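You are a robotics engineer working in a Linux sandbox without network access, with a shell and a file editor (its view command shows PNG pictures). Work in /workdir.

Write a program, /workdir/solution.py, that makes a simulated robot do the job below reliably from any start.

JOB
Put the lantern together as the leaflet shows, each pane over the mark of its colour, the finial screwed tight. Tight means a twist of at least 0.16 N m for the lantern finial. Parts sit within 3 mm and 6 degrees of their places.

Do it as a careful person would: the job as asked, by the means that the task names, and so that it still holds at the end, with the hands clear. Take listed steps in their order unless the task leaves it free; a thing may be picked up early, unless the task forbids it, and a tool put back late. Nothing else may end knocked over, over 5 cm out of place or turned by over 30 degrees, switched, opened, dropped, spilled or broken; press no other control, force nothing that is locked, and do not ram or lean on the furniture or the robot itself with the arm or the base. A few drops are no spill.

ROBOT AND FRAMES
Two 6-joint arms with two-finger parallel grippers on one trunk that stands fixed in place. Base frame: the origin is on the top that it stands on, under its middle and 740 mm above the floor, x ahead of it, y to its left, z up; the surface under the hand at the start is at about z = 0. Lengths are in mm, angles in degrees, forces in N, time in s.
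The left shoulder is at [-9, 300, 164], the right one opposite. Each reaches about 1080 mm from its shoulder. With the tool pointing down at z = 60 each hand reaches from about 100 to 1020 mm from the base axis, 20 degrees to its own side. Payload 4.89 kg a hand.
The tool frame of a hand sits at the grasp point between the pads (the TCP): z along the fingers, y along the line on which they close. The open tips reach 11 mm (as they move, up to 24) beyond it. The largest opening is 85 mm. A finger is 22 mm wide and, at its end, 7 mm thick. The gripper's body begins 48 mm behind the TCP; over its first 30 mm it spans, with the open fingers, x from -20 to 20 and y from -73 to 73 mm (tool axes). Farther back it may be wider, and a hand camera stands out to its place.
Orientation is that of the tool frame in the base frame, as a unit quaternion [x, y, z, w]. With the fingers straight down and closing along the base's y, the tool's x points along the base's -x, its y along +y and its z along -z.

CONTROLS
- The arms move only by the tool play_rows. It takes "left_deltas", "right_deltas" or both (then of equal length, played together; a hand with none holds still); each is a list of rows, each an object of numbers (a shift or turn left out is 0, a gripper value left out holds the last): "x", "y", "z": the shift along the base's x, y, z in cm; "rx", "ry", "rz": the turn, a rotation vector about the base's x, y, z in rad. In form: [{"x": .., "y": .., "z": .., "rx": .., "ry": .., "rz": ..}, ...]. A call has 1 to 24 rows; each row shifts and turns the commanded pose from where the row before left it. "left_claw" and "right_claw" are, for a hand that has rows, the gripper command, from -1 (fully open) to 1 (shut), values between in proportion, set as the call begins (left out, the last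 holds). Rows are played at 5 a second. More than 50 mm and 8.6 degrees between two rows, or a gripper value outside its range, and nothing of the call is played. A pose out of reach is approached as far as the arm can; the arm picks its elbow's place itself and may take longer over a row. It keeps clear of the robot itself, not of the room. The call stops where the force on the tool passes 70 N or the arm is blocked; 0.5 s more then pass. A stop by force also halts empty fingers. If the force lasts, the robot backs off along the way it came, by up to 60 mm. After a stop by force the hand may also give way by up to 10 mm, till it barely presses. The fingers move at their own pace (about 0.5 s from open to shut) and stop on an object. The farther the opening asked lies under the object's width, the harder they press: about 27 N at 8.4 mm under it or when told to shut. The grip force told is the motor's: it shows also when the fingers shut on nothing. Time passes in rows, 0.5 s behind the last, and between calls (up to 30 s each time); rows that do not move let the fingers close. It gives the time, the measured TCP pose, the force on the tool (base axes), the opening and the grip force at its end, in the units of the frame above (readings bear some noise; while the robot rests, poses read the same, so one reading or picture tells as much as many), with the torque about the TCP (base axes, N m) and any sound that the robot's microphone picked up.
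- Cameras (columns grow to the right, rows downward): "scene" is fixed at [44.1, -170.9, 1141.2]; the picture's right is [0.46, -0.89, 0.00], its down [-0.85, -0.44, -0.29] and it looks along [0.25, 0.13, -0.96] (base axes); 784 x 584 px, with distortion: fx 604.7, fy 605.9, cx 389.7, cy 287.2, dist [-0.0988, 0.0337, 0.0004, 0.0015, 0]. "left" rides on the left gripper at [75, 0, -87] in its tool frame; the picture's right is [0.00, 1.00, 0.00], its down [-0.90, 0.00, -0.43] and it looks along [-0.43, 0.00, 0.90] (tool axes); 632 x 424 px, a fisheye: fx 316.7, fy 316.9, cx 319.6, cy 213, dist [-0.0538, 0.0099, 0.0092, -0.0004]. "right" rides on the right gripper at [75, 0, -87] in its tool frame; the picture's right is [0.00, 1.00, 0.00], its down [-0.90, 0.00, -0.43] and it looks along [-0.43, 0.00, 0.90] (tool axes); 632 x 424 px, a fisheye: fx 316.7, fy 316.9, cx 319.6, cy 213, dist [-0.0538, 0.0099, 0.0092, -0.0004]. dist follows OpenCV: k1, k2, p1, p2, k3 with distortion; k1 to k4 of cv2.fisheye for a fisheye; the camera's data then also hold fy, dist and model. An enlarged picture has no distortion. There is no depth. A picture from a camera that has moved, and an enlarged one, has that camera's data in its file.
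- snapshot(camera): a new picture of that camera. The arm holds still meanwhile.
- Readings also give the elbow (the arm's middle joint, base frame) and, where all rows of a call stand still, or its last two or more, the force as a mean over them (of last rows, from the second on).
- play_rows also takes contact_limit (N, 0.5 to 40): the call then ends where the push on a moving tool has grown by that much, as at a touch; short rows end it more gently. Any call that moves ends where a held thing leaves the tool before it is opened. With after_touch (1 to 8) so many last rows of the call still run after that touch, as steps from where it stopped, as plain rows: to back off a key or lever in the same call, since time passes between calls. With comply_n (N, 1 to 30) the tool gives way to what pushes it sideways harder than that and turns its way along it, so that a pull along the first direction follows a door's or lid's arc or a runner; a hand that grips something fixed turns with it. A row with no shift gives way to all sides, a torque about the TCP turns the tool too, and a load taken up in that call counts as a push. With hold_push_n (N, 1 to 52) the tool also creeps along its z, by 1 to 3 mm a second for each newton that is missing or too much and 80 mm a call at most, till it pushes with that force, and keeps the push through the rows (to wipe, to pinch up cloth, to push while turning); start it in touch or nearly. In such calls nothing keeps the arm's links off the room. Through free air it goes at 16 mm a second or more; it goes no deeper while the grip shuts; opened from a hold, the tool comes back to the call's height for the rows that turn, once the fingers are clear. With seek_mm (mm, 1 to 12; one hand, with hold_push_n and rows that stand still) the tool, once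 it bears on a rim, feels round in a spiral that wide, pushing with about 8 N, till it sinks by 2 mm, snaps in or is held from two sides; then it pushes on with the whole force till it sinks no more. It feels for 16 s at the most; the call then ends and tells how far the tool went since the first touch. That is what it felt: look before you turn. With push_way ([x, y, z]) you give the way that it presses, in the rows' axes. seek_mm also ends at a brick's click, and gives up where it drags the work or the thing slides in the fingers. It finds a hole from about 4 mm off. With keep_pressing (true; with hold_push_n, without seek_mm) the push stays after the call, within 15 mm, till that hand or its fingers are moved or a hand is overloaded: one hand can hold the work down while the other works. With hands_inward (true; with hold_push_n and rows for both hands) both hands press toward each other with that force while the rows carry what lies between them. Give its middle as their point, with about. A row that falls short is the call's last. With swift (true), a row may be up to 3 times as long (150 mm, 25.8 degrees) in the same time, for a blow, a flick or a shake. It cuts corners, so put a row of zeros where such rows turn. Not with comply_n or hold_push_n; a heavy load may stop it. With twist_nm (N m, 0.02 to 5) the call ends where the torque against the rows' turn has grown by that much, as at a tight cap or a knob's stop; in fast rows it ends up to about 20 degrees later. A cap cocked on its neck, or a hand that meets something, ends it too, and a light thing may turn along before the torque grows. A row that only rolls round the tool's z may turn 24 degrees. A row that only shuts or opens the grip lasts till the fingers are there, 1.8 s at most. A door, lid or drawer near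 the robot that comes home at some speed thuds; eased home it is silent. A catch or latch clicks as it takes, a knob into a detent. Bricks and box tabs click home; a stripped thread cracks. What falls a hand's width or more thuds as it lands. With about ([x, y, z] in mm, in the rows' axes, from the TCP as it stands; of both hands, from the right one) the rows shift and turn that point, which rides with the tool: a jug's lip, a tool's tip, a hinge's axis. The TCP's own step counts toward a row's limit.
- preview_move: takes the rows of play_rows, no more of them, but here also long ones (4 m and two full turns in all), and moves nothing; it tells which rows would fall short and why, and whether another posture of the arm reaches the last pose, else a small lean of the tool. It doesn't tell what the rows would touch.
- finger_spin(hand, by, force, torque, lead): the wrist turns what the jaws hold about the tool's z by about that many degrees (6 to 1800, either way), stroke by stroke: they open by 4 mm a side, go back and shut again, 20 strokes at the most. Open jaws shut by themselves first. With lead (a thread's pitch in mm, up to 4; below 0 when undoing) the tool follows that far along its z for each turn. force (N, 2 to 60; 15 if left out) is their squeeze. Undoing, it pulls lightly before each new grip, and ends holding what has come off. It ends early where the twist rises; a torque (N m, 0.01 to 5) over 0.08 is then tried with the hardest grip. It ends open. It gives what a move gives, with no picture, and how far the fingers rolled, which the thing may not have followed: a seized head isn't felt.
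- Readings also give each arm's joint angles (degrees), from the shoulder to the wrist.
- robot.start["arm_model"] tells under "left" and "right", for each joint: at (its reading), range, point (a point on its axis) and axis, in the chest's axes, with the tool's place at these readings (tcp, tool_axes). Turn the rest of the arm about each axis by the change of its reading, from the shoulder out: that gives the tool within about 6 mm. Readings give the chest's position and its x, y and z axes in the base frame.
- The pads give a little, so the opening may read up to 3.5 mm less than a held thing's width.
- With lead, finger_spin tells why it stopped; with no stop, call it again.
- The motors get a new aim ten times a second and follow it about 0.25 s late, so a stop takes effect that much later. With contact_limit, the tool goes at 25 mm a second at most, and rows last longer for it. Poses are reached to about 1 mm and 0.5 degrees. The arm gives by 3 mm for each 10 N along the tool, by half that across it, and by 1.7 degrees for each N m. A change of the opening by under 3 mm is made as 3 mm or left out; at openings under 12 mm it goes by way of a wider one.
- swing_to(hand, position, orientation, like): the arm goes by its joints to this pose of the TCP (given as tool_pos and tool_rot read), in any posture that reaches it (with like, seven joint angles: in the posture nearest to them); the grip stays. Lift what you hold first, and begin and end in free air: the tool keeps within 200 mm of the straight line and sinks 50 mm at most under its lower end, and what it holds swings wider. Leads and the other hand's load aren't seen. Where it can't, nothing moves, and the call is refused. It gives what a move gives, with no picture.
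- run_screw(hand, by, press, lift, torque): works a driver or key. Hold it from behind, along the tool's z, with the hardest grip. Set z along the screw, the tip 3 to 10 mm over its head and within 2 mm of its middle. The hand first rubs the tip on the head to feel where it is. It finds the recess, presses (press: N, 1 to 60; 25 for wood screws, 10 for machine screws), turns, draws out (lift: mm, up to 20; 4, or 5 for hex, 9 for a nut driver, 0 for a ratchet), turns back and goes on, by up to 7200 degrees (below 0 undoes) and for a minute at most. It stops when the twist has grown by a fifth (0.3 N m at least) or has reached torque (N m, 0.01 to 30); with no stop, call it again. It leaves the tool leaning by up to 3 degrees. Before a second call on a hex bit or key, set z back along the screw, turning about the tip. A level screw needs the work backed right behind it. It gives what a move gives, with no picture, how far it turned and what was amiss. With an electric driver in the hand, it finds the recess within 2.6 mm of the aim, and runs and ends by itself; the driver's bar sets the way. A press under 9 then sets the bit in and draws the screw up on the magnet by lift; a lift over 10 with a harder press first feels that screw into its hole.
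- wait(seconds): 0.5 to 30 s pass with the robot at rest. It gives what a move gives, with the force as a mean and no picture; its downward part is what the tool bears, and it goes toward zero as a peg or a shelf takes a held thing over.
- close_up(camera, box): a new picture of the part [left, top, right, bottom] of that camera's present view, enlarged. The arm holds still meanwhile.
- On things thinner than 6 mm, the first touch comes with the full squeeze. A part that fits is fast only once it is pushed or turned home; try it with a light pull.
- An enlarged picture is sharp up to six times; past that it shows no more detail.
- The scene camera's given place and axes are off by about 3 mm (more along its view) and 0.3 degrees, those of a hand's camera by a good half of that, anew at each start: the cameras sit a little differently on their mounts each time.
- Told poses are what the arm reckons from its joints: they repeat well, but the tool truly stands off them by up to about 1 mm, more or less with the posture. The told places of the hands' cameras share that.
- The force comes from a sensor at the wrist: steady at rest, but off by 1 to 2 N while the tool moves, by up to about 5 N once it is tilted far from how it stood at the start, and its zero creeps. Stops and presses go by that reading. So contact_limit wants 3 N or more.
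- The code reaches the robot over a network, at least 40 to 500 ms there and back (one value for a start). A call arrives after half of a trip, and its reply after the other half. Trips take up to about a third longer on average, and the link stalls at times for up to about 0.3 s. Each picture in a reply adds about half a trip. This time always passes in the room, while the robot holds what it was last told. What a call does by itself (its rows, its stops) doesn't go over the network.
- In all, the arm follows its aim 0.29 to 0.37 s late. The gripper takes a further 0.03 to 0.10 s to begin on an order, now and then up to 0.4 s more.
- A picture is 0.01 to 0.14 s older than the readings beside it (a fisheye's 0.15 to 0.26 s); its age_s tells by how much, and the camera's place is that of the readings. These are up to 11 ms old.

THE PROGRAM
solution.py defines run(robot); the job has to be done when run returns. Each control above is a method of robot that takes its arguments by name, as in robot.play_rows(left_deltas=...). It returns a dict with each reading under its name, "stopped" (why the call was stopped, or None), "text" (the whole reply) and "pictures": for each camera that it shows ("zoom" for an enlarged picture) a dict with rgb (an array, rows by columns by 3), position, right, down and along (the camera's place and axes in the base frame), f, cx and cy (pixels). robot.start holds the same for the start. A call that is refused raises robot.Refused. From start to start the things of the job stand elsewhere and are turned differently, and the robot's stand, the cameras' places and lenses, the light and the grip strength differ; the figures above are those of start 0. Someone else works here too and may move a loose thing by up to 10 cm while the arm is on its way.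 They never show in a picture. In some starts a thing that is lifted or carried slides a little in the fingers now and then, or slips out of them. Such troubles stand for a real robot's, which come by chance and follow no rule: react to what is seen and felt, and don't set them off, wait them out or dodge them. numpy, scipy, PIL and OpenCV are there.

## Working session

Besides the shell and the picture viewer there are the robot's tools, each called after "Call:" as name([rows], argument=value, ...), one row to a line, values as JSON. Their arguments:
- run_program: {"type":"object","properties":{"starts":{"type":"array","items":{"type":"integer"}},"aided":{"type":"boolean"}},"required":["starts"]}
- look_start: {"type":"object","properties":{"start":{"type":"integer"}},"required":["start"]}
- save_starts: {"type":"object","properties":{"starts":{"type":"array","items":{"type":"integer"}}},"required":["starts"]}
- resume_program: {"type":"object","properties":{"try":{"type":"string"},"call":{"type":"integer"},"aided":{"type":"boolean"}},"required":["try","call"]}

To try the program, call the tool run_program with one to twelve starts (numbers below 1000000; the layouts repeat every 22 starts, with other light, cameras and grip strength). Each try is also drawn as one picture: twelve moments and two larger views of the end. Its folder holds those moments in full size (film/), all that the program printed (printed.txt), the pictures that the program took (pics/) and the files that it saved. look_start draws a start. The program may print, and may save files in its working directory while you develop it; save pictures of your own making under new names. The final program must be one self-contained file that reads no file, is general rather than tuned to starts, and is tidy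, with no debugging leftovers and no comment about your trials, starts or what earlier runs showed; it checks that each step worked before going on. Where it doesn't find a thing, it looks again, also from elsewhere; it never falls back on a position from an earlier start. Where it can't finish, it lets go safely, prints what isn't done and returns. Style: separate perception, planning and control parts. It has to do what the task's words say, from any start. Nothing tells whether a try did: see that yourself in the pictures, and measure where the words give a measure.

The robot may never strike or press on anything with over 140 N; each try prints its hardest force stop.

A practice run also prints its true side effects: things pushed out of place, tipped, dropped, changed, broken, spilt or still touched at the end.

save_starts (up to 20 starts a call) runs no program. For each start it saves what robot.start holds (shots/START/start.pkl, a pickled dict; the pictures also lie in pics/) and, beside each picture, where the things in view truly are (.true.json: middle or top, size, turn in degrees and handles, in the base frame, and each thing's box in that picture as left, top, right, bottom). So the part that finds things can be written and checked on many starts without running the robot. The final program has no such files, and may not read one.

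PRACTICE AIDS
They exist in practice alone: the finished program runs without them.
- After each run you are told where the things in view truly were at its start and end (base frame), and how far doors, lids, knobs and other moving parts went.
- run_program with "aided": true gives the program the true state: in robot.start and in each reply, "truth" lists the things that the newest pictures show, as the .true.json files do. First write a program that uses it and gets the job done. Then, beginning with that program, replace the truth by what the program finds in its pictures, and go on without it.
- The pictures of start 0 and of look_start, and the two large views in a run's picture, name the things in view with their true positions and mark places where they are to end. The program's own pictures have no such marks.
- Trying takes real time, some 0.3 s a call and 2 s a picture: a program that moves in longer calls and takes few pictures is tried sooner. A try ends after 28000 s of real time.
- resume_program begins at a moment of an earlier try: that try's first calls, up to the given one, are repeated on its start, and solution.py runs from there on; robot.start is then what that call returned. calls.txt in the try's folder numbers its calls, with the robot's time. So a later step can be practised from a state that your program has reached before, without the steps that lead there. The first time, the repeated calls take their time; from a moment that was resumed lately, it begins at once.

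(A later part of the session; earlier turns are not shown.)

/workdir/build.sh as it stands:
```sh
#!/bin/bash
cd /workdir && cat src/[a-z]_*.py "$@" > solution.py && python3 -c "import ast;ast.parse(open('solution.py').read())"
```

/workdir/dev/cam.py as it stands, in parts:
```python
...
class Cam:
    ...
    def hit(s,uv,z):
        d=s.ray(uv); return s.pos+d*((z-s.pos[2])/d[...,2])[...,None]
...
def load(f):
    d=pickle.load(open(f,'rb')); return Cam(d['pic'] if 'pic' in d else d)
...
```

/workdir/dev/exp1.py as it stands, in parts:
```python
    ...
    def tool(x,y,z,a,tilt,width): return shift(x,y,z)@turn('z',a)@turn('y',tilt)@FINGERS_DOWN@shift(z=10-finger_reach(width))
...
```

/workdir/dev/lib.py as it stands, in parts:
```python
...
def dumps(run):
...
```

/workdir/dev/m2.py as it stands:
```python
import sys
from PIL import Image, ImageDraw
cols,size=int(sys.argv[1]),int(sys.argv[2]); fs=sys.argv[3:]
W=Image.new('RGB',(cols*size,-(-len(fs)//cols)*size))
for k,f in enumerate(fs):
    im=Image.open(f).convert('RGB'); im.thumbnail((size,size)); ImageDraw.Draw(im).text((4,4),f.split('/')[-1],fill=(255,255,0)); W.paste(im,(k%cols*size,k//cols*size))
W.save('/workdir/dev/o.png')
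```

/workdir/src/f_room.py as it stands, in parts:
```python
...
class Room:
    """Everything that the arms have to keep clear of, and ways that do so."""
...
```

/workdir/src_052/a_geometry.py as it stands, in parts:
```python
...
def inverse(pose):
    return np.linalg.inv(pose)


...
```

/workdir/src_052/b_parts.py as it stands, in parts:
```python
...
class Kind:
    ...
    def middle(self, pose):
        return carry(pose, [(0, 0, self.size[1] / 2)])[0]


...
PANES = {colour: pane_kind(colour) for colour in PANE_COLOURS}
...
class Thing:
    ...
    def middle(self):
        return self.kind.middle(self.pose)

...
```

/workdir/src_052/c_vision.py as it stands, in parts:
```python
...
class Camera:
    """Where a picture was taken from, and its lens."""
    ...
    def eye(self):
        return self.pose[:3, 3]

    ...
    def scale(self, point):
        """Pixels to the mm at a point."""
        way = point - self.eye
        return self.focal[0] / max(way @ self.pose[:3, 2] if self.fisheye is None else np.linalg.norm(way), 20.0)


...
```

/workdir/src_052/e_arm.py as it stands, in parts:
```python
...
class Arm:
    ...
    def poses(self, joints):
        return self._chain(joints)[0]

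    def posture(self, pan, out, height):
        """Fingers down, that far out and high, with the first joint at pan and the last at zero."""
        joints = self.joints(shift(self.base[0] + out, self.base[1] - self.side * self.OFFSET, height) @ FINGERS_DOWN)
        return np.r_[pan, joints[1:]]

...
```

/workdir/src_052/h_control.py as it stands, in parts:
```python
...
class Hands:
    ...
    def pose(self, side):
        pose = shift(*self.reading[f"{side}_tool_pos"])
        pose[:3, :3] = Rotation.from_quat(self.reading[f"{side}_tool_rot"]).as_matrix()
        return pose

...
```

```bash
cd /workdir; md5sum solution.py; grep "DRAG\|PICK\|PUT\|DONE\|wipe\|spin" runs/054_start425/log.txt | sed -n '4,80p' | cut -c1-150; for r in runs/*; do s=${r##*start}; if [ $((s%22)) = 7 ] && [ -f $r/log.txt ] && [[ $r > runs/040 ]]; then echo "== $r"; grep "finial" $r/log.txt | grep "DRAG\|PICK" | cut -c1-140 | head -8; fi; done; cat runs/049_start1041/printed.txt
```

```text
03e6d23efbb9ec6dfe2316f06c4076d9  solution.py
[53] PUT final=True [242.0, 172.0, 182.0] lean0 cost-4 q[60.0, 18.0, 90.0, 108.0, 90.0, -20.0]
[65] DONE dome
[65] PICK none
[74] DRAG finial right [84.0, -4.0, 13.0] by [66.0, -36.0] tilt45
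[82]   wipe off[0.8, 0.0, -23.2] F[-2.8, -0.4, 7.7]
[99] PICK none
[110] DRAG finial right [87.0, -5.0, 12.0] by [63.0, -35.0] tilt25
[118]   wipe off[-0.1, 0.2, -24.9] F[-0.7, 0.0, 0.7]
[135] PICK none
[146] DRAG finial right [91.0, -7.0, 12.0] by [59.0, -33.0] tilt25
[154]   wipe off[0.4, -0.3, -23.7] F[-0.3, 0.5, 0.1]
[171] PICK none
[183] DRAG finial right [94.0, -9.0, 13.0] by [56.0, -31.0] tilt25
[191]   wipe off[0.2, 0.9, -23.0] F[-0.6, 0.6, 0.7]
[208] PICK none
[219] DRAG finial right [94.0, -9.0, 13.0] by [56.0, -31.0] tilt25
[227]   wipe off[0.1, -0.1, -24.1] F[-0.5, 0.4, 0.0]
[244] PICK none
[256] DRAG finial right [94.0, -9.0, 12.0] by [56.0, -31.0] tilt25
[264]   wipe off[0.2, 0.8, -23.4] F[-0.8, -0.1, 0.9]
[281] PICK none
[293] DRAG finial right [94.0, -9.0, 12.0] by [56.0, -31.0] tilt25
[301]   wipe off[0.4, 0.3, -18.3] F[-0.3, -0.1, 0.5]
[318] PICK none
[330] DRAG finial right [99.0, -11.0, 12.0] by [51.0, -29.0] tilt25
[338]   wipe off[-0.2, -0.0, -12.4] F[-0.7, 0.0, 1.0]
[355] PICK none
[366] DRAG finial right [99.0, -11.0, 13.0] by [51.0, -29.0] tilt25
[374]   wipe off[0.2, 0.5, -12.2] F[-1.4, 0.3, 1.2]
[391] PICK none
[402] DRAG finial right [99.0, -11.0, 12.0] by [51.0, -29.0] tilt25
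[410]   wipe off[0.2, 0.1, -10.8] F[-1.0, 0.6, 1.3]
[427] PICK none
[438] DRAG finial right [99.0, -10.0, 12.0] by [51.0, -30.0] tilt25
[446]   wipe off[0.7, -0.6, -10.1] F[-0.9, 0.1, 1.2]
[463] PICK finial right at [105.0, -14.0, 13.0] tilt120 cost18 q[63.0, 21.0, 114.0, 105.0, 88.0, 4.0] t=2064
[471] PUT final=False [440.0, -43.0, 13.0] lean90 cost3 q[36.0, 33.0, 93.0, 99.0, 102.0, -21.0]
[479] PICK finial left at [430.0, -60.0, 13.0] tilt50 cost13 q[54.0, 39.0, 89.0, 110.0, 126.0, 120.0] t=2148
[489] PUT final=False [430.0, -60.0, 0.0] lean0 cost17 q[41.0, 59.0, 51.0, 59.0, 93.0, -3.0]
[497] PICK finial left at [430.0, -60.0, 20.0] tilt0 cost-11 q[40.0, 29.0, 104.0, 133.0, 90.0, -5.0] t=2206
[504] PUT final=True [241.0, 172.0, 216.0] lean0 cost-1 q[28.0, -30.0, 127.0, 97.0, 90.0, 18.0]
[518]   spin False z246.2 rolled 900.0 T[0.12, 0.18, -0.03] None
[519]   spin False z242.5 rolled 900.0 T[0.08, 0.03, -0.02] None
[520]   STOP finger_spin the twist at the wrist rose to the torque asked for None
[520]   spin True z242.1 rolled 356.0 T[0.1, 0.08, -0.02] the twist at the wrist rose to the torque asked for
[523] DONE finial
== runs/040_start337
[547] DRAG finial right [86.0, -3.0, 13.0] by [64.0, -37.0] tilt45
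[573] PICK finial right at [82.0, 0.0, 12.0] tilt120 cost20 q[66.0, 22.0, 112.0, 104.0, 86.0, 7.0] t=2170
[592] PICK finial right at [430.0, -60.0, 13.0] tilt50 cost13 q[47.0, 29.0, 110.0, 126.0, 128.0, 111.0] t=2284
[609] PICK finial left at [430.0, -60.0, 20.0] tilt0 cost-10 q[40.0, 29.0, 104.0, 133.0, 90.0, -5.0] t=2334
== runs/046_start381
[366] PICK finial right at [86.0, -3.0, 13.0] tilt120 cost20 q[65.0, 21.0, 113.0, 104.0, 86.0, 7.0] t=1123
[384] PICK finial right at [430.0, -60.0, 13.0] tilt50 cost13 q[47.0, 29.0, 110.0, 126.0, 128.0, 111.0] t=1213
[400] PICK finial left at [430.0, -60.0, 20.0] tilt0 cost-11 q[40.0, 29.0, 104.0, 133.0, 90.0, -5.0] t=1261
== runs/047_start403
[499] PICK finial right at [85.0, -2.0, 13.0] tilt120 cost21 q[65.0, 22.0, 112.0, 104.0, 86.0, 7.0] t=1776
[517] PICK finial left at [430.0, -60.0, 13.0] tilt50 cost13 q[54.0, 39.0, 89.0, 110.0, 126.0, 120.0] t=1866
[535] PICK finial left at [430.0, -60.0, 20.0] tilt0 cost-11 q[40.0, 29.0, 104.0, 133.0, 90.0, -5.0] t=1930
== runs/050_start425
== runs/051_start425
== runs/053_start425
== runs/054_start425
[74] DRAG finial right [84.0, -4.0, 13.0] by [66.0, -36.0] tilt45
[110] DRAG finial right [87.0, -5.0, 12.0] by [63.0, -35.0] tilt25
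[146] DRAG finial right [91.0, -7.0, 12.0] by [59.0, -33.0] tilt25
[183] DRAG finial right [94.0, -9.0, 13.0] by [56.0, -31.0] tilt25
[219] DRAG finial right [94.0, -9.0, 13.0] by [56.0, -31.0] tilt25
[256] DRAG finial right [94.0, -9.0, 12.0] by [56.0, -31.0] tilt25
[293] DRAG finial right [94.0, -9.0, 12.0] by [56.0, -31.0] tilt25
[330] DRAG finial right [99.0, -11.0, 12.0] by [51.0, -29.0] tilt25
```

```bash
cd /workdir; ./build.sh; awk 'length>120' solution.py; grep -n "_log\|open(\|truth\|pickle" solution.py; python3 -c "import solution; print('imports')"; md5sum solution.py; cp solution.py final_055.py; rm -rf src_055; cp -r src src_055
```

```text
imports
6998c33c2cd48977073c533ad9647fd1  solution.py
```

Call:
run_program(starts=[1055,1056,1057,1058,1059,1060,1061,1062,1063,1064,1065,1066], aided=false)

```text
start 1055: the program ran to its end; ended at 1174 s after 365 calls; force stops 0; side effects: none; picture: runs/055_start1055/film.png
truly, at the start (base frame, mm): lantern frame middle [270.0, -105.0, 58.0], turned -145.0 degrees; lantern pane middle [299.0, -299.0, 58.0], turned -3.0 degrees; lantern pane middle [319.0, 131.0, 58.0], turned -8.0 degrees; lantern roof middle [230.0, 420.0, 61.0], turned -166.0 degrees; lantern pane middle [313.0, 83.0, 58.0], turned -8.0 degrees; lantern pane middle [302.0, -251.0, 58.0], turned -3.0 degrees; lantern candle middle [385.0, -318.0, 36.0], turned 22.0 degrees; lantern pane middle [325.0, 178.0, 58.0], turned -8.0 degrees; lantern pane middle [296.0, -347.0, 58.0], turned -3.0 degrees; lantern pane middle [332.0, 226.0, 58.0], turned -8.0 degrees; candle cup middle [205.0, -316.0, 15.0], turned 27.0 degrees; lantern dome middle [323.0, -616.0, 17.0], turned -71.0 degrees; lantern pane middle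 [294.0, -395.0, 58.0], turned -3.0 degrees; lantern finial middle [280.0, -471.0, 13.0], turned -6.0 degrees; leaflet middle [559.0, -208.0, 133.0], turned -83.0 degrees; pane holder middle [298.0, -323.0, 14.0], turned -93.0 degrees
truly, at the end (base frame, mm): lantern frame middle [270.0, -105.0, 58.0], turned -145.0 degrees; lantern pane middle [305.0, -156.0, 70.0], turned 35.0 degrees; lantern pane middle [281.0, -44.0, 70.0], turned -10.0 degrees; lantern roof middle [270.0, -105.0, 168.0], turned 124.0 degrees; lantern pane middle [234.0, -53.0, 70.0], turned 35.0 degrees; lantern pane middle [331.0, -116.0, 70.0], turned 80.0 degrees; lantern candle middle [270.0, -105.0, 65.0], turned 25.0 degrees; lantern pane middle [321.0, -69.0, 70.0], turned -55.0 degrees; lantern pane middle [259.0, -166.0, 70.0], turned -10.0 degrees; lantern pane middle [209.0, -95.0, 70.0], turned 80.0 degrees; candle cup middle [270.0, -105.0, 39.0], turned 29.0 degrees; lantern dome middle [269.0, -105.0, 199.0], turned 25.0 degrees; lantern pane middle [219.0, -141.0, 70.0], turned -55.0 degrees; lantern finial middle [270.0, -105.0, 235.0], turned 133.0 degrees; leaflet middle [559.0, -208.0, 133.0], turned -83.0 degrees; pane holder middle [298.0, -323.0, 14.0], turned -93.0 degrees

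start 1056: the program ran to its end; ended at 1442 s after 405 calls; force stops 0; side effects: none; picture: runs/055_start1056/film.png
truly, at the start (base frame, mm): lantern frame middle [326.0, -89.0, 58.0], turned 148.0 degrees; lantern pane middle [238.0, -290.0, 58.0], turned 12.0 degrees; lantern pane middle [359.0, 127.0, 58.0], turned 11.0 degrees; lantern roof middle [186.0, 239.0, 61.0], turned -156.0 degrees; lantern pane middle [369.0, 80.0, 58.0], turned 11.0 degrees; lantern pane middle [228.0, -243.0, 58.0], turned 12.0 degrees; lantern candle middle [245.0, -566.0, 36.0], turned 7.0 degrees; lantern pane middle [350.0, 174.0, 58.0], turned 11.0 degrees; lantern pane middle [248.0, -337.0, 58.0], turned 12.0 degrees; lantern pane middle [341.0, 221.0, 58.0], turned 11.0 degrees; candle cup middle [373.0, -283.0, 15.0], turned -28.0 degrees; lantern dome middle [472.0, -248.0, 17.0], turned -145.0 degrees; lantern pane middle [258.0, -384.0, 58.0], turned 12.0 degrees; lantern finial middle [391.0, -431.0, 13.0], turned -137.0 degrees; leaflet middle [626.0, -106.0, 133.0], turned -89.0 degrees; pane holder middle [355.0, 150.0, 14.0], turned -79.0 degrees
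truly, at the end (base frame, mm): lantern frame middle [326.0, -90.0, 58.0], turned 148.0 degrees; lantern pane middle [293.0, -143.0, 70.0], turned -32.0 degrees; lantern roof middle [326.0, -90.0, 168.0], turned 149.0 degrees; lantern pane middle [340.0, -150.0, 70.0], turned 13.0 degrees; lantern pane middle [273.0, -57.0, 70.0], turned -122.0 degrees; lantern pane middle [312.0, -29.0, 70.0], turned 13.0 degrees; lantern dome middle [326.0, -89.0, 199.0], turned -142.0 degrees; lantern pane middle [378.0, -122.0, 70.0], turned 58.0 degrees; lantern finial middle [326.0, -90.0, 235.0], turned 15.0 degrees; pane holder middle [243.0, -313.0, 14.0], turned -78.0 degrees
dome: the dome is not where it was
finial: it slipped out of the fingers

start 1057: the program ran to its end; ended at 2530 s after 804 calls; force stops 0; side effects: ln dome on the floor; picture: runs/055_start1057/film.png
truly, at the start (base frame, mm): lantern frame middle [188.0, -96.0, 58.0], turned 95.0 degrees; lantern pane middle [202.0, -342.0, 58.0], turned -8.0 degrees; lantern pane middle [189.0, 106.0, 58.0], turned 3.0 degrees; lantern roof middle [272.0, 370.0, 61.0], turned 97.0 degrees; lantern pane middle [191.0, 58.0, 58.0], turned 3.0 degrees; lantern pane middle [208.0, -295.0, 58.0], turned -8.0 degrees; lantern candle middle [309.0, -133.0, 36.0], turned -14.0 degrees; lantern pane middle [186.0, 154.0, 58.0], turned 3.0 degrees; lantern pane middle [196.0, -390.0, 58.0], turned -8.0 degrees; lantern pane middle [184.0, 202.0, 58.0], turned 3.0 degrees; candle cup middle [328.0, -290.0, 15.0], turned -146.0 degrees; lantern pane middle [189.0, -437.0, 58.0], turned -8.0 degrees; lantern finial middle [326.0, -610.0, 13.0], turned 41.0 degrees; leaflet middle [549.0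, -13.0, 133.0], turned -102.0 degrees
truly, at the end (base frame, mm): lantern frame middle [188.0, -96.0, 58.0], turned 95.0 degrees; lantern pane middle [142.0, -56.0, 70.0], turned 50.0 degrees; lantern roof middle [189.0, -95.0, 168.0], turned 95.0 degrees; lantern pane middle [249.0, -90.0, 70.0], turned -85.0 degrees; lantern pane middle [183.0, -34.0, 70.0], turned 5.0 degrees; lantern pane middle [236.0, -136.0, 70.0], turned 50.0 degrees; lantern pane middle [228.0, -48.0, 70.0], turned -40.0 degrees; lantern pane middle [194.0, -158.0, 70.0], turned 5.0 degrees; lantern finial middle [326.0, -610.0, 13.0], turned 41.0 degrees
dome: it slipped out of the fingers
Stopped: Stuck('no dome is to be found where it can be taken'). Not fitted: dome, finial.

start 1058: the program ran to its end; ended at 2550 s after 644 calls; force stops 0; side effects: none; picture: runs/055_start1058/film.png
truly, at the start (base frame, mm): lantern frame middle [286.0, -203.0, 58.0], turned -144.0 degrees; lantern pane middle [270.0, -415.0, 58.0], turned -2.0 degrees; lantern pane middle [351.0, -3.0, 58.0], turned 14.0 degrees; lantern roof middle [186.0, 151.0, 61.0], turned 0.0 degrees; lantern pane middle [363.0, -50.0, 58.0], turned 14.0 degrees; lantern pane middle [272.0, -367.0, 58.0], turned -2.0 degrees; lantern candle middle [196.0, -604.0, 36.0], turned 70.0 degrees; lantern pane middle [339.0, 43.0, 58.0], turned 14.0 degrees; lantern pane middle [268.0, -463.0, 58.0], turned -2.0 degrees; lantern pane middle [327.0, 90.0, 58.0], turned 14.0 degrees; candle cup middle [364.0, -516.0, 15.0], turned 56.0 degrees; lantern dome middle [387.0, -745.0, 17.0], turned -25.0 degrees; lantern pane middle [266.0, -511.0, 58.0], turned -2.0 degrees; lantern finial middle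 [371.0, -599.0, 13.0], turned -151.0 degrees; leaflet middle [531.0, -102.0, 133.0], turned -86.0 degrees; pane holder middle [345.0, 20.0, 14.0], turned -76.0 degrees
truly, at the end (base frame, mm): lantern frame middle [286.0, -203.0, 58.0], turned -143.0 degrees; lantern pane middle [323.0, -253.0, 70.0], turned 37.0 degrees; lantern pane middle [277.0, -264.0, 70.0], turned -8.0 degrees; lantern roof middle [286.0, -203.0, 168.0], turned -9.0 degrees; lantern pane middle [250.0, -154.0, 70.0], turned 37.0 degrees; lantern pane middle [224.0, -194.0, 70.0], turned -98.0 degrees; lantern candle middle [285.0, -203.0, 65.0], turned 123.0 degrees; lantern pane middle [336.0, -166.0, 70.0], turned -53.0 degrees; lantern pane middle [295.0, -142.0, 70.0], turned -9.0 degrees; lantern pane middle [348.0, -212.0, 70.0], turned 82.0 degrees; candle cup middle [286.0, -204.0, 39.0], turned 101.0 degrees; lantern dome middle [286.0, -204.0, 199.0], turned 58.0 degrees; lantern pane middle [237.0, -240.0, 70.0], turned -53.0 degrees; lantern finial middle [286.0, -203.0, 235.0], turned 35.0 degrees; pane holder middle [269.0, -439.0, 14.0], turned -92.0 degrees; leaflet middle [535.0, -102.0, 133.0], turned -87.0 degrees
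blue pane: it slipped out of the fingers
blue pane: it could not be taken where it was
blue pane: it could not be taken where it was
blue pane: it could not be taken where it was

start 1059: the program ran to its end; ended at 1193 s after 355 calls; force stops 0; side effects: none; picture: runs/055_start1059/film.png
truly, at the start (base frame, mm): lantern frame middle [404.0, 7.0, 58.0], turned 4.0 degrees; lantern pane middle [138.0, -178.0, 58.0], turned 23.0 degrees; lantern pane middle [247.0, 109.0, 58.0], turned 8.0 degrees; lantern roof middle [359.0, 456.0, 61.0], turned -108.0 degrees; lantern pane middle [253.0, 62.0, 58.0], turned 8.0 degrees; lantern pane middle [120.0, -133.0, 58.0], turned 23.0 degrees; lantern candle middle [369.0, -303.0, 36.0], turned 153.0 degrees; lantern pane middle [240.0, 157.0, 58.0], turned 8.0 degrees; lantern pane middle [157.0, -222.0, 58.0], turned 23.0 degrees; lantern pane middle [233.0, 204.0, 58.0], turned 8.0 degrees; candle cup middle [362.0, -426.0, 15.0], turned -70.0 degrees; lantern dome middle [323.0, -125.0, 17.0], turned -3.0 degrees; lantern pane middle [175.0, -266.0, 58.0], turned 23.0 degrees; lantern finial middle [496.0, -372.0, 13.0], turned -56.0 degrees; leaflet middle [648.0, -34.0, 133.0], turned -91.0 degrees
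truly, at the end (base frame, mm): lantern frame middle [405.0, 6.0, 58.0], turned 5.0 degrees; lantern pane middle [410.0, -56.0, 70.0], turned 5.0 degrees; lantern pane middle [445.0, 52.0, 70.0], turned -40.0 degrees; lantern roof middle [405.0, 6.0, 168.0], turned -176.0 degrees; lantern pane middle [400.0, 68.0, 70.0], turned 5.0 degrees; lantern pane middle [452.0, -34.0, 70.0], turned 49.0 degrees; lantern candle middle [404.0, 5.0, 65.0], turned 172.0 degrees; lantern pane middle [343.0, 1.0, 70.0], turned -85.0 degrees; lantern pane middle [364.0, -42.0, 70.0], turned 140.0 degrees; lantern pane middle [358.0, 46.0, 70.0], turned 49.0 degrees; candle cup middle [405.0, 6.0, 39.0], turned -52.0 degrees; lantern dome middle [405.0, 5.0, 199.0], turned 28.0 degrees; lantern pane middle [466.0, 11.0, 70.0], turned 94.0 degrees; lantern finial middle [405.0, 6.0, 235.0], turned 33.0 degrees

start 1060: the program ran to its end; ended at 1263 s after 385 calls; force stops 0; side effects: none; picture: runs/055_start1060/film.png
truly, at the start (base frame, mm): lantern frame middle [304.0, -140.0, 58.0], turned 58.0 degrees; lantern pane middle [324.0, -355.0, 58.0], turned 28.0 degrees; lantern pane middle [288.0, 61.0, 58.0], turned -7.0 degrees; lantern roof middle [355.0, 335.0, 61.0], turned 87.0 degrees; lantern pane middle [282.0, 13.0, 58.0], turned -7.0 degrees; lantern pane middle [302.0, -313.0, 58.0], turned 28.0 degrees; lantern candle middle [196.0, -361.0, 36.0], turned 25.0 degrees; lantern pane middle [294.0, 108.0, 58.0], turned -7.0 degrees; lantern pane middle [347.0, -397.0, 58.0], turned 28.0 degrees; lantern pane middle [300.0, 156.0, 58.0], turned -7.0 degrees; candle cup middle [187.0, -581.0, 15.0], turned 129.0 degrees; lantern dome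 middle [472.0, -647.0, 17.0], turned 51.0 degrees; lantern pane middle [369.0, -440.0, 58.0], turned 28.0 degrees; lantern finial middle [258.0, -634.0, 13.0], turned -7.0 degrees; leaflet middle [585.0, -106.0, 133.0], turned -93.0 degrees; pane holder middle [336.0, -376.0, 14.0], turned -62.0 degrees
truly, at the end (base frame, mm): lantern frame middle [305.0, -139.0, 58.0], turned 58.0 degrees; lantern pane middle [252.0, -105.0, 70.0], turned 58.0 degrees; lantern pane middle [291.0, -78.0, 70.0], turned 13.0 degrees; lantern roof middle [305.0, -139.0, 168.0], turned 58.0 degrees; lantern pane middle [357.0, -171.0, 70.0], turned 58.0 degrees; lantern pane middle [365.0, -124.0, 70.0], turned 103.0 degrees; lantern candle middle [304.0, -139.0, 65.0], turned 22.0 degrees; lantern pane middle [338.0, -86.0, 70.0], turned -32.0 degrees; lantern pane middle [318.0, -199.0, 70.0], turned 13.0 degrees; lantern pane middle [244.0, -152.0, 70.0], turned -77.0 degrees; candle cup middle [304.0, -139.0, 39.0], turned 172.0 degrees; lantern dome middle [304.0, -139.0, 199.0], turned 120.0 degrees; lantern pane middle [271.0, -191.0, 70.0], turned -32.0 degrees; lantern finial middle [305.0, -139.0, 235.0], turned 12.0 degrees; pane holder middle [335.0, -376.0, 14.0], turned -62.0 degrees

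start 1061: the program ran to its end; ended at 1527 s after 437 calls; force stops 0; side effects: none; picture: runs/055_start1061/film.png
truly, at the start (base frame, mm): lantern frame middle [287.0, 85.0, 58.0], turned -95.0 degrees; lantern pane middle [340.0, -95.0, 58.0], turned -11.0 degrees; lantern pane middle [205.0, 276.0, 58.0], turned -10.0 degrees; lantern roof middle [363.0, 527.0, 61.0], turned -8.0 degrees; lantern pane middle [196.0, 229.0, 58.0], turned -10.0 degrees; lantern pane middle [349.0, -47.0, 58.0], turned -11.0 degrees; lantern candle middle [198.0, -367.0, 36.0], turned 54.0 degrees; lantern pane middle [213.0, 323.0, 58.0], turned -10.0 degrees; lantern pane middle [331.0, -142.0, 58.0], turned -11.0 degrees; lantern pane middle [222.0, 370.0, 58.0], turned -10.0 degrees; candle cup middle [519.0, -87.0, 15.0], turned -39.0 degrees; lantern dome middle [300.0, -390.0, 17.0], turned -73.0 degrees; lantern pane middle [323.0, -189.0, 58.0], turned -11.0 degrees; lantern finial middle [115.0, -183.0, 13.0], turned 64.0 degrees; leaflet middle [607.0, 186.0, 133.0], turned -82.0 degrees; pane holder middle [336.0, -118.0, 14.0], turned -101.0 degrees
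truly, at the end (base frame, mm): lantern frame middle [287.0, 85.0, 58.0], turned -95.0 degrees; lantern pane middle [349.0, 81.0, 70.0], turned -95.0 degrees; lantern roof middle [287.0, 85.0, 168.0], turned -94.0 degrees; lantern pane middle [239.0, 45.0, 70.0], turned -50.0 degrees; lantern pane middle [327.0, 38.0, 70.0], turned 40.0 degrees; lantern dome middle [286.0, 85.0, 199.0], turned -16.0 degrees; lantern pane middle [282.0, 22.0, 70.0], turned -5.0 degrees; lantern finial middle [287.0, 85.0, 235.0], turned 147.0 degrees; leaflet middle [607.0, 186.0, 133.0], turned -82.0 degrees
dome: the dome is not where it was

start 1062: the program ran to its end; ended at 1189 s after 354 calls; force stops 0; side effects: none; picture: runs/055_start1062/film.png
truly, at the start (base frame, mm): lantern frame middle [313.0, 198.0, 58.0], turned 6.0 degrees; lantern pane middle [249.0, 21.0, 58.0], turned 36.0 degrees; lantern pane middle [388.0, 386.0, 58.0], turned 9.0 degrees; lantern roof middle [305.0, 673.0, 61.0], turned 93.0 degrees; lantern pane middle [396.0, 339.0, 58.0], turned 9.0 degrees; lantern pane middle [221.0, 60.0, 58.0], turned 36.0 degrees; lantern candle middle [166.0, -269.0, 36.0], turned 171.0 degrees; lantern pane middle [381.0, 434.0, 58.0], turned 9.0 degrees; lantern pane middle [277.0, -18.0, 58.0], turned 36.0 degrees; lantern pane middle [374.0, 481.0, 58.0], turned 9.0 degrees; candle cup middle [414.0, -194.0, 15.0], turned 87.0 degrees; lantern dome middle [334.0, -322.0, 17.0], turned 4.0 degrees; lantern pane middle [305.0, -57.0, 58.0], turned 36.0 degrees; lantern finial middle [493.0, -6.0, 13.0], turned -3.0 degrees; pane holder middle [385.0, 410.0, 14.0], turned -81.0 degrees; leaflet middle [607.0, 317.0, 133.0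], turned -108.0 degrees
truly, at the end (base frame, mm): lantern frame middle [313.0, 198.0, 58.0], turned 6.0 degrees; lantern pane middle [319.0, 136.0, 70.0], turned -174.0 degrees; lantern pane middle [275.0, 149.0, 70.0], turned -39.0 degrees; lantern roof middle [313.0, 198.0, 168.0], turned 51.0 degrees; lantern pane middle [307.0, 259.0, 70.0], turned 6.0 degrees; lantern pane middle [362.0, 160.0, 70.0], turned 51.0 degrees; lantern pane middle [251.0, 191.0, 70.0], turned -84.0 degrees; lantern pane middle [352.0, 246.0, 70.0], turned 141.0 degrees; lantern pane middle [265.0, 236.0, 70.0], turned 51.0 degrees; candle cup middle [313.0, 198.0, 39.0], turned 107.0 degrees; lantern dome middle [313.0, 198.0, 199.0], turned 69.0 degrees; lantern pane middle [375.0, 205.0, 70.0], turned 96.0 degrees; lantern finial middle [313.0, 198.0, 235.0], turned -45.0 degrees; leaflet middle [607.0, 317.0, 133.0], turned -108.0 degrees; pane holder middle [385.0, 410.0, 14.0], turned -81.0 degrees

start 1063: the program ran to its end; ended at 1718 s after 810 calls; force stops 0; side effects: ln pane2 is still touched; picture: runs/055_start1063/film.png
truly, at the start (base frame, mm): lantern frame middle [243.0, 174.0, 58.0], turned -86.0 degrees; lantern pane middle [280.0, 3.0, 58.0], turned -3.0 degrees; lantern pane middle [187.0, 360.0, 58.0], turned -16.0 degrees; lantern roof middle [193.0, 654.0, 61.0], turned 84.0 degrees; lantern pane middle [174.0, 313.0, 58.0], turned -16.0 degrees; lantern pane middle [282.0, 51.0, 58.0], turned -3.0 degrees; lantern candle middle [324.0, -238.0, 36.0], turned 141.0 degrees; lantern pane middle [200.0, 406.0, 58.0], turned -16.0 degrees; lantern pane middle [278.0, -45.0, 58.0], turned -3.0 degrees; lantern pane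 middle [213.0, 452.0, 58.0], turned -16.0 degrees; candle cup middle [489.0, -9.0, 15.0], turned -163.0 degrees; lantern dome middle [416.0, -206.0, 17.0], turned 170.0 degrees; lantern pane middle [275.0, -93.0, 58.0], turned -3.0 degrees; lantern finial middle [85.0, -2.0, 13.0], turned -136.0 degrees; pane holder middle [194.0, 383.0, 14.0], turned -106.0 degrees; pane holder middle [279.0, -21.0, 14.0], turned -93.0 degrees
truly, at the end (base frame, mm): lantern frame middle [243.0, 174.0, 58.0], turned -86.0 degrees; lantern pane middle [305.0, 178.0, 70.0], turned -86.0 degrees; lantern pane middle [188.0, 359.0, 58.0], turned -16.0 degrees; lantern roof middle [193.0, 654.0, 61.0], turned 84.0 degrees; lantern pane middle [180.0, 169.0, 70.0], turned -86.0 degrees; lantern pane middle [203.0, 127.0, 70.0], turned -41.0 degrees; lantern candle middle [243.0, 174.0, 65.0], turned 147.0 degrees; lantern pane middle [201.0, 405.0, 58.0], turned -16.0 degrees; lantern pane middle [278.0, -44.0, 58.0], turned -3.0 degrees; lantern pane middle [466.0, 397.0, 317.0], turned -63.0 degrees; candle cup middle [243.0, 174.0, 39.0], turned -159.0 degrees; lantern dome middle [416.0, -206.0, 17.0], turned 170.0 degrees; lantern pane middle [276.0, -92.0, 58.0], turned -3.0 degrees; lantern finial middle [85.0, -2.0, 13.0], turned -136.0 degrees; leaflet middle [530.0, 323.0, 133.0], turned -93.0 degrees
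cup: it slipped out of the fingers
yellow pane: it does not go home
yellow pane: it does not go home
yellow pane: it does not go home
yellow pane: it does not go home
yellow pane: it does not go home
yellow pane: it does not go home
yellow pane: it does not go home
yellow pane: it does not go home
yellow pane: it does not go home
yellow pane: it does not go home
Stopped: Stuck('there is no place for the yellow pane'). Not fitted: yellow pane, green pane, green pane, blue pane, blue pane, roof, dome, finial.

start 1064: the program ran to its end; ended at 1929 s after 532 calls; force stops 0; side effects: none; picture: runs/055_start1064/film.png
truly, at the start (base frame, mm): lantern frame middle [280.0, -78.0, 58.0], turned 82.0 degrees; lantern pane middle [275.0, -251.0, 58.0], turned 0.0 degrees; lantern pane middle [267.0, 178.0, 58.0], turned -15.0 degrees; lantern roof middle [423.0, 419.0, 61.0], turned -126.0 degrees; lantern pane middle [254.0, 132.0, 58.0], turned -15.0 degrees; lantern pane middle [275.0, -203.0, 58.0], turned 0.0 degrees; lantern candle middle [384.0, -209.0, 36.0], turned 134.0 degrees; lantern pane middle [279.0, 224.0, 58.0], turned -15.0 degrees; lantern pane middle [275.0, -299.0, 58.0], turned 0.0 degrees; lantern pane middle [291.0, 271.0, 58.0], turned -15.0 degrees; candle cup middle [129.0, -306.0, 15.0], turned 25.0 degrees; lantern dome middle [479.0, -443.0, 17.0], turned -113.0 degrees; lantern pane middle [275.0, -347.0, 58.0], turned 0.0 degrees; lantern finial middle [309.0, -515.0, 13.0], turned 100.0 degrees; leaflet middle [610.0, 26.0, 133.0], turned -99.0 degrees; pane holder middle [273.0, 201.0, 14.0], turned -105.0 degrees
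truly, at the end (base frame, mm): lantern frame middle [280.0, -78.0, 58.0], turned 83.0 degrees; lantern pane middle [342.0, -85.0, 70.0], turned 83.0 degrees; lantern pane middle [242.0, -29.0, 70.0], turned 38.0 degrees; lantern roof middle [280.0, -78.0, 168.0], turned 174.0 degrees; lantern pane middle [218.0, -70.0, 70.0], turned -97.0 degrees; lantern pane middle [329.0, -39.0, 70.0], turned -52.0 degrees; lantern candle middle [280.0, -78.0, 65.0], turned 158.0 degrees; lantern pane middle [287.0, -16.0, 70.0], turned -7.0 degrees; lantern pane middle [319.0, -127.0, 70.0], turned 38.0 degrees; lantern pane middle [231.0, -116.0, 70.0], turned -52.0 degrees; candle cup middle [280.0, -78.0, 39.0], turned 48.0 degrees; lantern dome middle [280.0, -78.0, 199.0], turned -17.0 degrees; lantern pane middle [271.0, -139.0, 70.0], turned 173.0 degrees; lantern finial middle [280.0, -78.0, 235.0], turned 54.0 degrees; pane holder middle [275.0, -275.0, 14.0], turned -90.0 degrees
green pane: it slipped out of the fingers
green pane: it slipped out of the fingers
green pane: it slipped out of the fingers

start 1065: the program ran to its end; ended at 1264 s after 375 calls; force stops 0; side effects: none; picture: runs/055_start1065/film.png
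truly, at the start (base frame, mm): lantern frame middle [343.0, -117.0, 58.0], turned -8.0 degrees; lantern pane middle [280.0, -299.0, 58.0], turned -4.0 degrees; lantern pane middle [332.0, 78.0, 58.0], turned 12.0 degrees; lantern roof middle [350.0, 364.0, 61.0], turned -94.0 degrees; lantern pane middle [342.0, 31.0, 58.0], turned 12.0 degrees; lantern pane middle [283.0, -251.0, 58.0], turned -4.0 degrees; lantern candle middle [455.0, -266.0, 36.0], turned 150.0 degrees; lantern pane middle [322.0, 125.0, 58.0], turned 12.0 degrees; lantern pane middle [277.0, -347.0, 58.0], turned -4.0 degrees; lantern pane middle [312.0, 172.0, 58.0], turned 12.0 degrees; candle cup middle [368.0, -331.0, 15.0], turned -6.0 degrees; lantern dome middle [183.0, -211.0, 17.0], turned -103.0 degrees; lantern pane middle [274.0, -395.0, 58.0], turned -4.0 degrees; lantern finial middle [300.0, -448.0, 13.0], turned 88.0 degrees; leaflet middle [639.0, -108.0, 133.0], turned -97.0 degrees; pane holder middle [327.0, 101.0, 14.0], turned -78.0 degrees
truly, at the end (base frame, mm): lantern frame middle [343.0, -117.0, 58.0], turned -8.0 degrees; lantern pane middle [335.0, -179.0, 70.0], turned -8.0 degrees; lantern pane middle [393.0, -80.0, 70.0], turned -53.0 degrees; lantern roof middle [344.0, -117.0, 168.0], turned -142.0 degrees; lantern pane middle [352.0, -55.0, 70.0], turned -8.0 degrees; lantern pane middle [381.0, -165.0, 70.0], turned 37.0 degrees; lantern candle middle [343.0, -116.0, 65.0], turned -173.0 degrees; lantern pane middle [404.0, -125.0, 70.0], turned 82.0 degrees; lantern pane middle [294.0, -155.0, 70.0], turned -53.0 degrees; lantern pane middle [306.0, -68.0, 70.0], turned 37.0 degrees; candle cup middle [343.0, -117.0, 39.0], turned 0.0 degrees;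 lantern dome middle [343.0, -117.0, 199.0], turned -93.0 degrees; lantern pane middle [282.0, -109.0, 70.0], turned 82.0 degrees; lantern finial middle [344.0, -117.0, 235.0], turned -158.0 degrees; pane holder middle [279.0, -323.0, 14.0], turned -94.0 degrees

start 1066: the program ran to its end; ended at 1354 s after 391 calls; force stops 0; side effects: none; picture: runs/055_start1066/film.png
truly, at the start (base frame, mm): lantern frame middle [218.0, 208.0, 58.0], turned 55.0 degrees; lantern pane middle [224.0, -7.0, 58.0], turned -6.0 degrees; lantern pane middle [275.0, 401.0, 58.0], turned 0.0 degrees; lantern roof middle [200.0, 649.0, 61.0], turned 7.0 degrees; lantern pane middle [275.0, 353.0, 58.0], turned 0.0 degrees; lantern pane middle [229.0, 40.0, 58.0], turned -6.0 degrees; lantern candle middle [510.0, -313.0, 36.0], turned 9.0 degrees; lantern pane middle [275.0, 449.0, 58.0], turned 0.0 degrees; lantern pane middle [219.0, -55.0, 58.0], turned -6.0 degrees; lantern pane middle [275.0, 497.0, 58.0], turned 0.0 degrees; candle cup middle [499.0, -39.0, 15.0], turned 178.0 degrees; lantern dome middle [417.0, -226.0, 17.0], turned -39.0 degrees; lantern pane middle [215.0, -103.0, 58.0], turned -6.0 degrees; lantern finial middle [412.0, 8.0, 13.0], turned -43.0 degrees; pane holder middle [275.0, 425.0, 14.0], turned -90.0 degrees; leaflet middle [578.0, 296.0, 133.0], turned -104.0 degrees
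truly, at the end (base frame, mm): lantern frame middle [236.0, 177.0, 58.0], turned 61.0 degrees; lantern pane middle [290.0, 147.0, 70.0], turned 60.0 degrees; lantern pane middle [220.0, 237.0, 70.0], turned -164.0 degrees; lantern roof middle [236.0, 177.0, 168.0], turned -118.0 degrees; lantern pane middle [182.0, 208.0, 70.0], turned 60.0 degrees; lantern pane middle [296.0, 194.0, 70.0], turned -75.0 degrees; lantern candle middle [236.0, 177.0, 65.0], turned 70.0 degrees; lantern pane middle [267.0, 231.0, 70.0], turned -29.0 degrees; lantern pane middle [253.0, 118.0, 70.0], turned 16.0 degrees; lantern pane middle [177.0, 161.0, 70.0], turned -74.0 degrees; candle cup middle [237.0, 177.0, 39.0], turned -149.0 degrees; lantern dome middle [235.0, 177.0, 199.0], turned 16.0 degrees; lantern pane middle [206.0, 123.0, 70.0], turned -30.0 degrees; lantern finial middle [236.0, 177.0, 235.0], turned 63.0 degrees; leaflet middle [578.0, 296.0, 133.0], turned -104.0 degrees; pane holder middle [275.0, 425.0, 14.0], turned -90.0 degrees
```

```bash
cd /workdir
cat > dev/t50.py <<'EOF'
exec(open('/workdir/dev/lib.py').read())
run=sys.argv[1]
for f in sorted(glob.glob(f'{run}/pics/*.json'),key=lambda f:int(f.split('/')[-1].split('_')[0]))[int(sys.argv[2]):int(sys.argv[3])]:
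    p=json.load(open(f)); p['rgb']=np.zeros(Image.open(f[:-5]+'.png').size[::-1]+(3,)); c=Camera(p)
    ray=c.pose[:3,:3]@np.r_[(c.size/2-c.centre)/c.focal,1]; hit=c.eye+ray*(58-c.eye[2])/ray[2]
    print(f.split('/')[-1][:-5],c.eye.round(),'->',hit[:2].round(),round(c.size[0]/c.scale(hit)))
EOF
python3 dev/t50.py runs/055_start1063 45 140
```

```text
115_zoom [604.  -2. 294.] -> [542.  -0.] 84
119_zoom [469. -24. 191.] -> [513.  -7.] 53
128_zoom [362. -60. 188.] -> [454. -60.] 115
137_zoom [466. -60. 210.] -> [439. -60.] 57
145_zoom [368.  46. 122.] -> [ 486. -159.] 165
154_zoom [376.  -6. 194.] -> [416. -47.] 53
162_zoom [167. 168. 262.] -> [231. 173.] 277
163_zoom [167. 168. 262.] -> [314. 181.] 163
172_zoom [168. 169. 263.] -> [234. 174.] 75
178_zoom [ 250. -236.  247.] -> [ 314. -238.] 104
187_zoom [167. 169. 293.] -> [228. 173.] 264
188_zoom [167. 169. 293.] -> [333. 181.] 349
198_zoom [168. 168. 292.] -> [243. 173.] 111
200_zoom [204.   7. 320.] -> [248. -23.] 251
210_zoom [300. 253. 321.] -> [218. 193.] 268
222_zoom [300. 252. 322.] -> [305. 181.] 144
228_zoom [269. 286. 297.] -> [223. 393.] 268
237_zoom [188.  71. 298.] -> [273. 151.] 276
249_zoom [188.  72. 298.] -> [180. 166.] 149
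251_zoom [179.  96. 347.] -> [180. 169.] 142
257_zoom [209.  55. 321.] -> [244. -31.] 261
265_zoom [145. 177. 322.] -> [241. 205.] 266
277_zoom [146. 176. 322.] -> [203. 128.] 144
279_zoom [200. 456. 332.] -> [199. 370.] 259
287_zoom [266.   3. 344.] -> [288. -25.] 248
346_zoom [268.   4. 344.] -> [288. -25.] 249
407_zoom [294.   2. 344.] -> [272. -24.] 249
465_zoom [296.   3. 344.] -> [273. -24.] 248
524_zoom [201. 454. 330.] -> [202. 367.] 261
581_zoom [201. 455. 330.] -> [203. 367.] 262
639_zoom [264. 436. 330.] -> [189. 372.] 259
696_zoom [266. 436. 330.] -> [191. 372.] 259
755_zoom [224.  55. 344.] -> [283. -30.] 256
812_zoom [224.  54. 344.] -> [283. -30.] 257
```

View /workdir/runs/055_start1063/film.png

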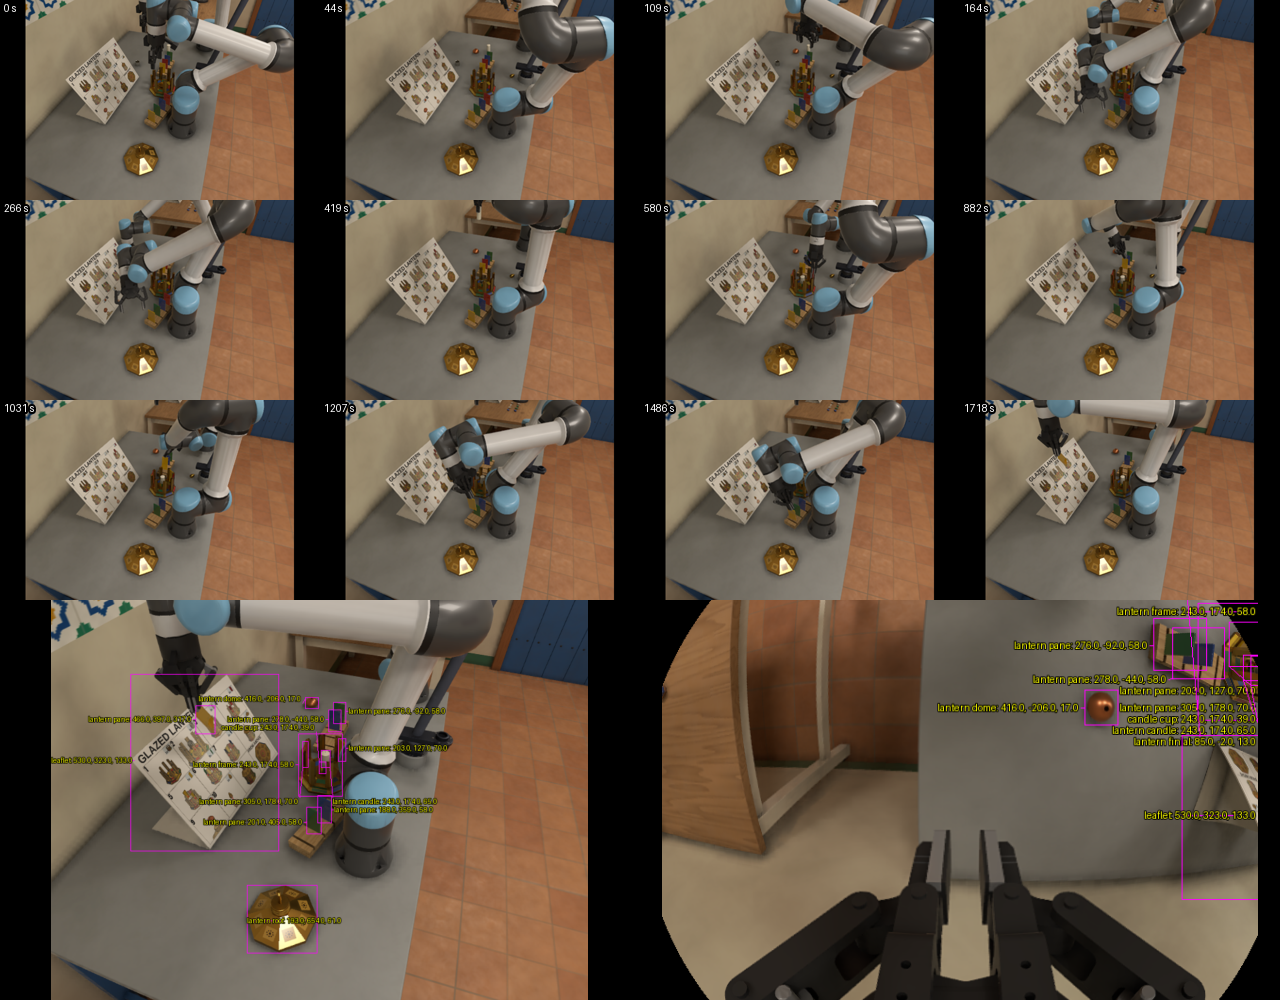

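```bash
cd /workdir; sed -n '/^\[223\]/,/^\[247\]/p' runs/050_start425/log.txt | cut -c1-150 | grep -v "slot"; cat > dev/t51.py <<'EOF'
exec(open('/workdir/dev/lib2.py').read())
D=dumps('runs/050_start425')
ref=[d for n,d in D.items() if 223<n<240 and d['load']][0]; print(ref['n'],ref['file']); grip=ref['load'][2]
st=pickle.load(open('/workdir/shots/0/start.pkl','rb')); R=Room(st); tool=R.arms['left'].poses(R.arms['left'].posture(-20,380,380))
print('pane middle at the home posture if unslid', PANES['yellow'].middle(tool@inverse(grip)).round(), 'tcp', tool[:3,3].round())
import subprocess
subprocess.run(['python3','dev/m2.py','4','480',ref['file']]+[f'runs/055_start1063/pics/{n}_zoom.png' for n in (287,524,812)])
EOF
python3 dev/t51.py
```

```text
[223]   confirm d[0.3, -0.1, -0.4] yellow pane [202.7, 125.0, 69.1] yaw-40.6 lean0.3 s0.92 p1.00 v0.70 m100 GOOD pic223 err[0.7, -1.0, -0.9] T(yaw-41 
[223] PICK yellow pane left at [213.0, 451.0, 57.0] tilt30 cost15 q[-28.0, -27.0, 146.0, 96.0, 110.0, -40.0] t=738
[225]   search rack [194.5, 382.7, 13.5] yaw164.2 lean0.0 s0.96 p0.93 v0.61 m422 GOOD pic225 err[0.5, -0.3, -0.5] T(yaw-106 tilt0)
[225]   measure rack [194.5, 382.7, 13.5] yaw164.2 lean0.0 s0.96 p0.93 v0.61 m422 GOOD pic225 err[0.5, -0.3, -0.5] T(yaw-106 tilt0)
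[226]   slide off[-0.3, 0.6, 0.0] 0.31
[228]     feel left touched=False off[0.1, -0.1, -0.3] F[1.1, 0.5, -0.8]
[229]   grip 0 -> 4.0
[230]   slide off[-0.0, -0.5, 0.1] 0.23
[230] PUT final=False [280.0, 1.0, 12.0] lean0 cost7 q[37.0, 16.0, 108.0, 98.0, 74.0, 30.0]
[232]   measure rack [279.2, -22.1, 13.9] yaw177.1 lean0.0 s0.96 p1.00 v0.53 m391 GOOD pic232 err[0.2, -1.1, -0.1] T(yaw-93 tilt0)
[233]   slide off[0.6, -0.1, -0.4] 0.38
[235]     feel left touched=False off[0.5, 0.1, 0.0] F[1.1, 0.7, -1.7]
[237]     feel left touched=True off[0.1, -0.2, 8.7] F[1.8, 0.9, -0.6]
[238]     feel left touched=True off[0.0, -0.1, 8.7] F[1.2, 0.9, -0.2]
[239]     feel left touched=True off[0.2, -0.2, 8.7] F[1.1, 1.1, 0.0]
[239]   sink h5.7 yellow pane
[240]   grip 13.0 -> 12.8
[241]   slide off[0.2, 0.4, 0.5] 0.42
[244]   measure rack [277.9, -22.3, 13.7] yaw177.1 lean0.0 s0.93 p1.00 v0.81 m569 GOOD pic244 err[-1.1, -1.3, -0.3] T(yaw-93 tilt0)
[247]   measure rack [277.9, -22.1, 13.8] yaw177.0 lean0.0 s0.93 p1.00 v0.81 m564 GOOD pic247 err[-1.1, -1.1, -0.2] T(yaw-93 tilt0)
232 runs/050_start425/pics/273_zoom.png
pane middle at the home posture if unslid [479. 430. 335.] tcp [463. 424. 380.]
```

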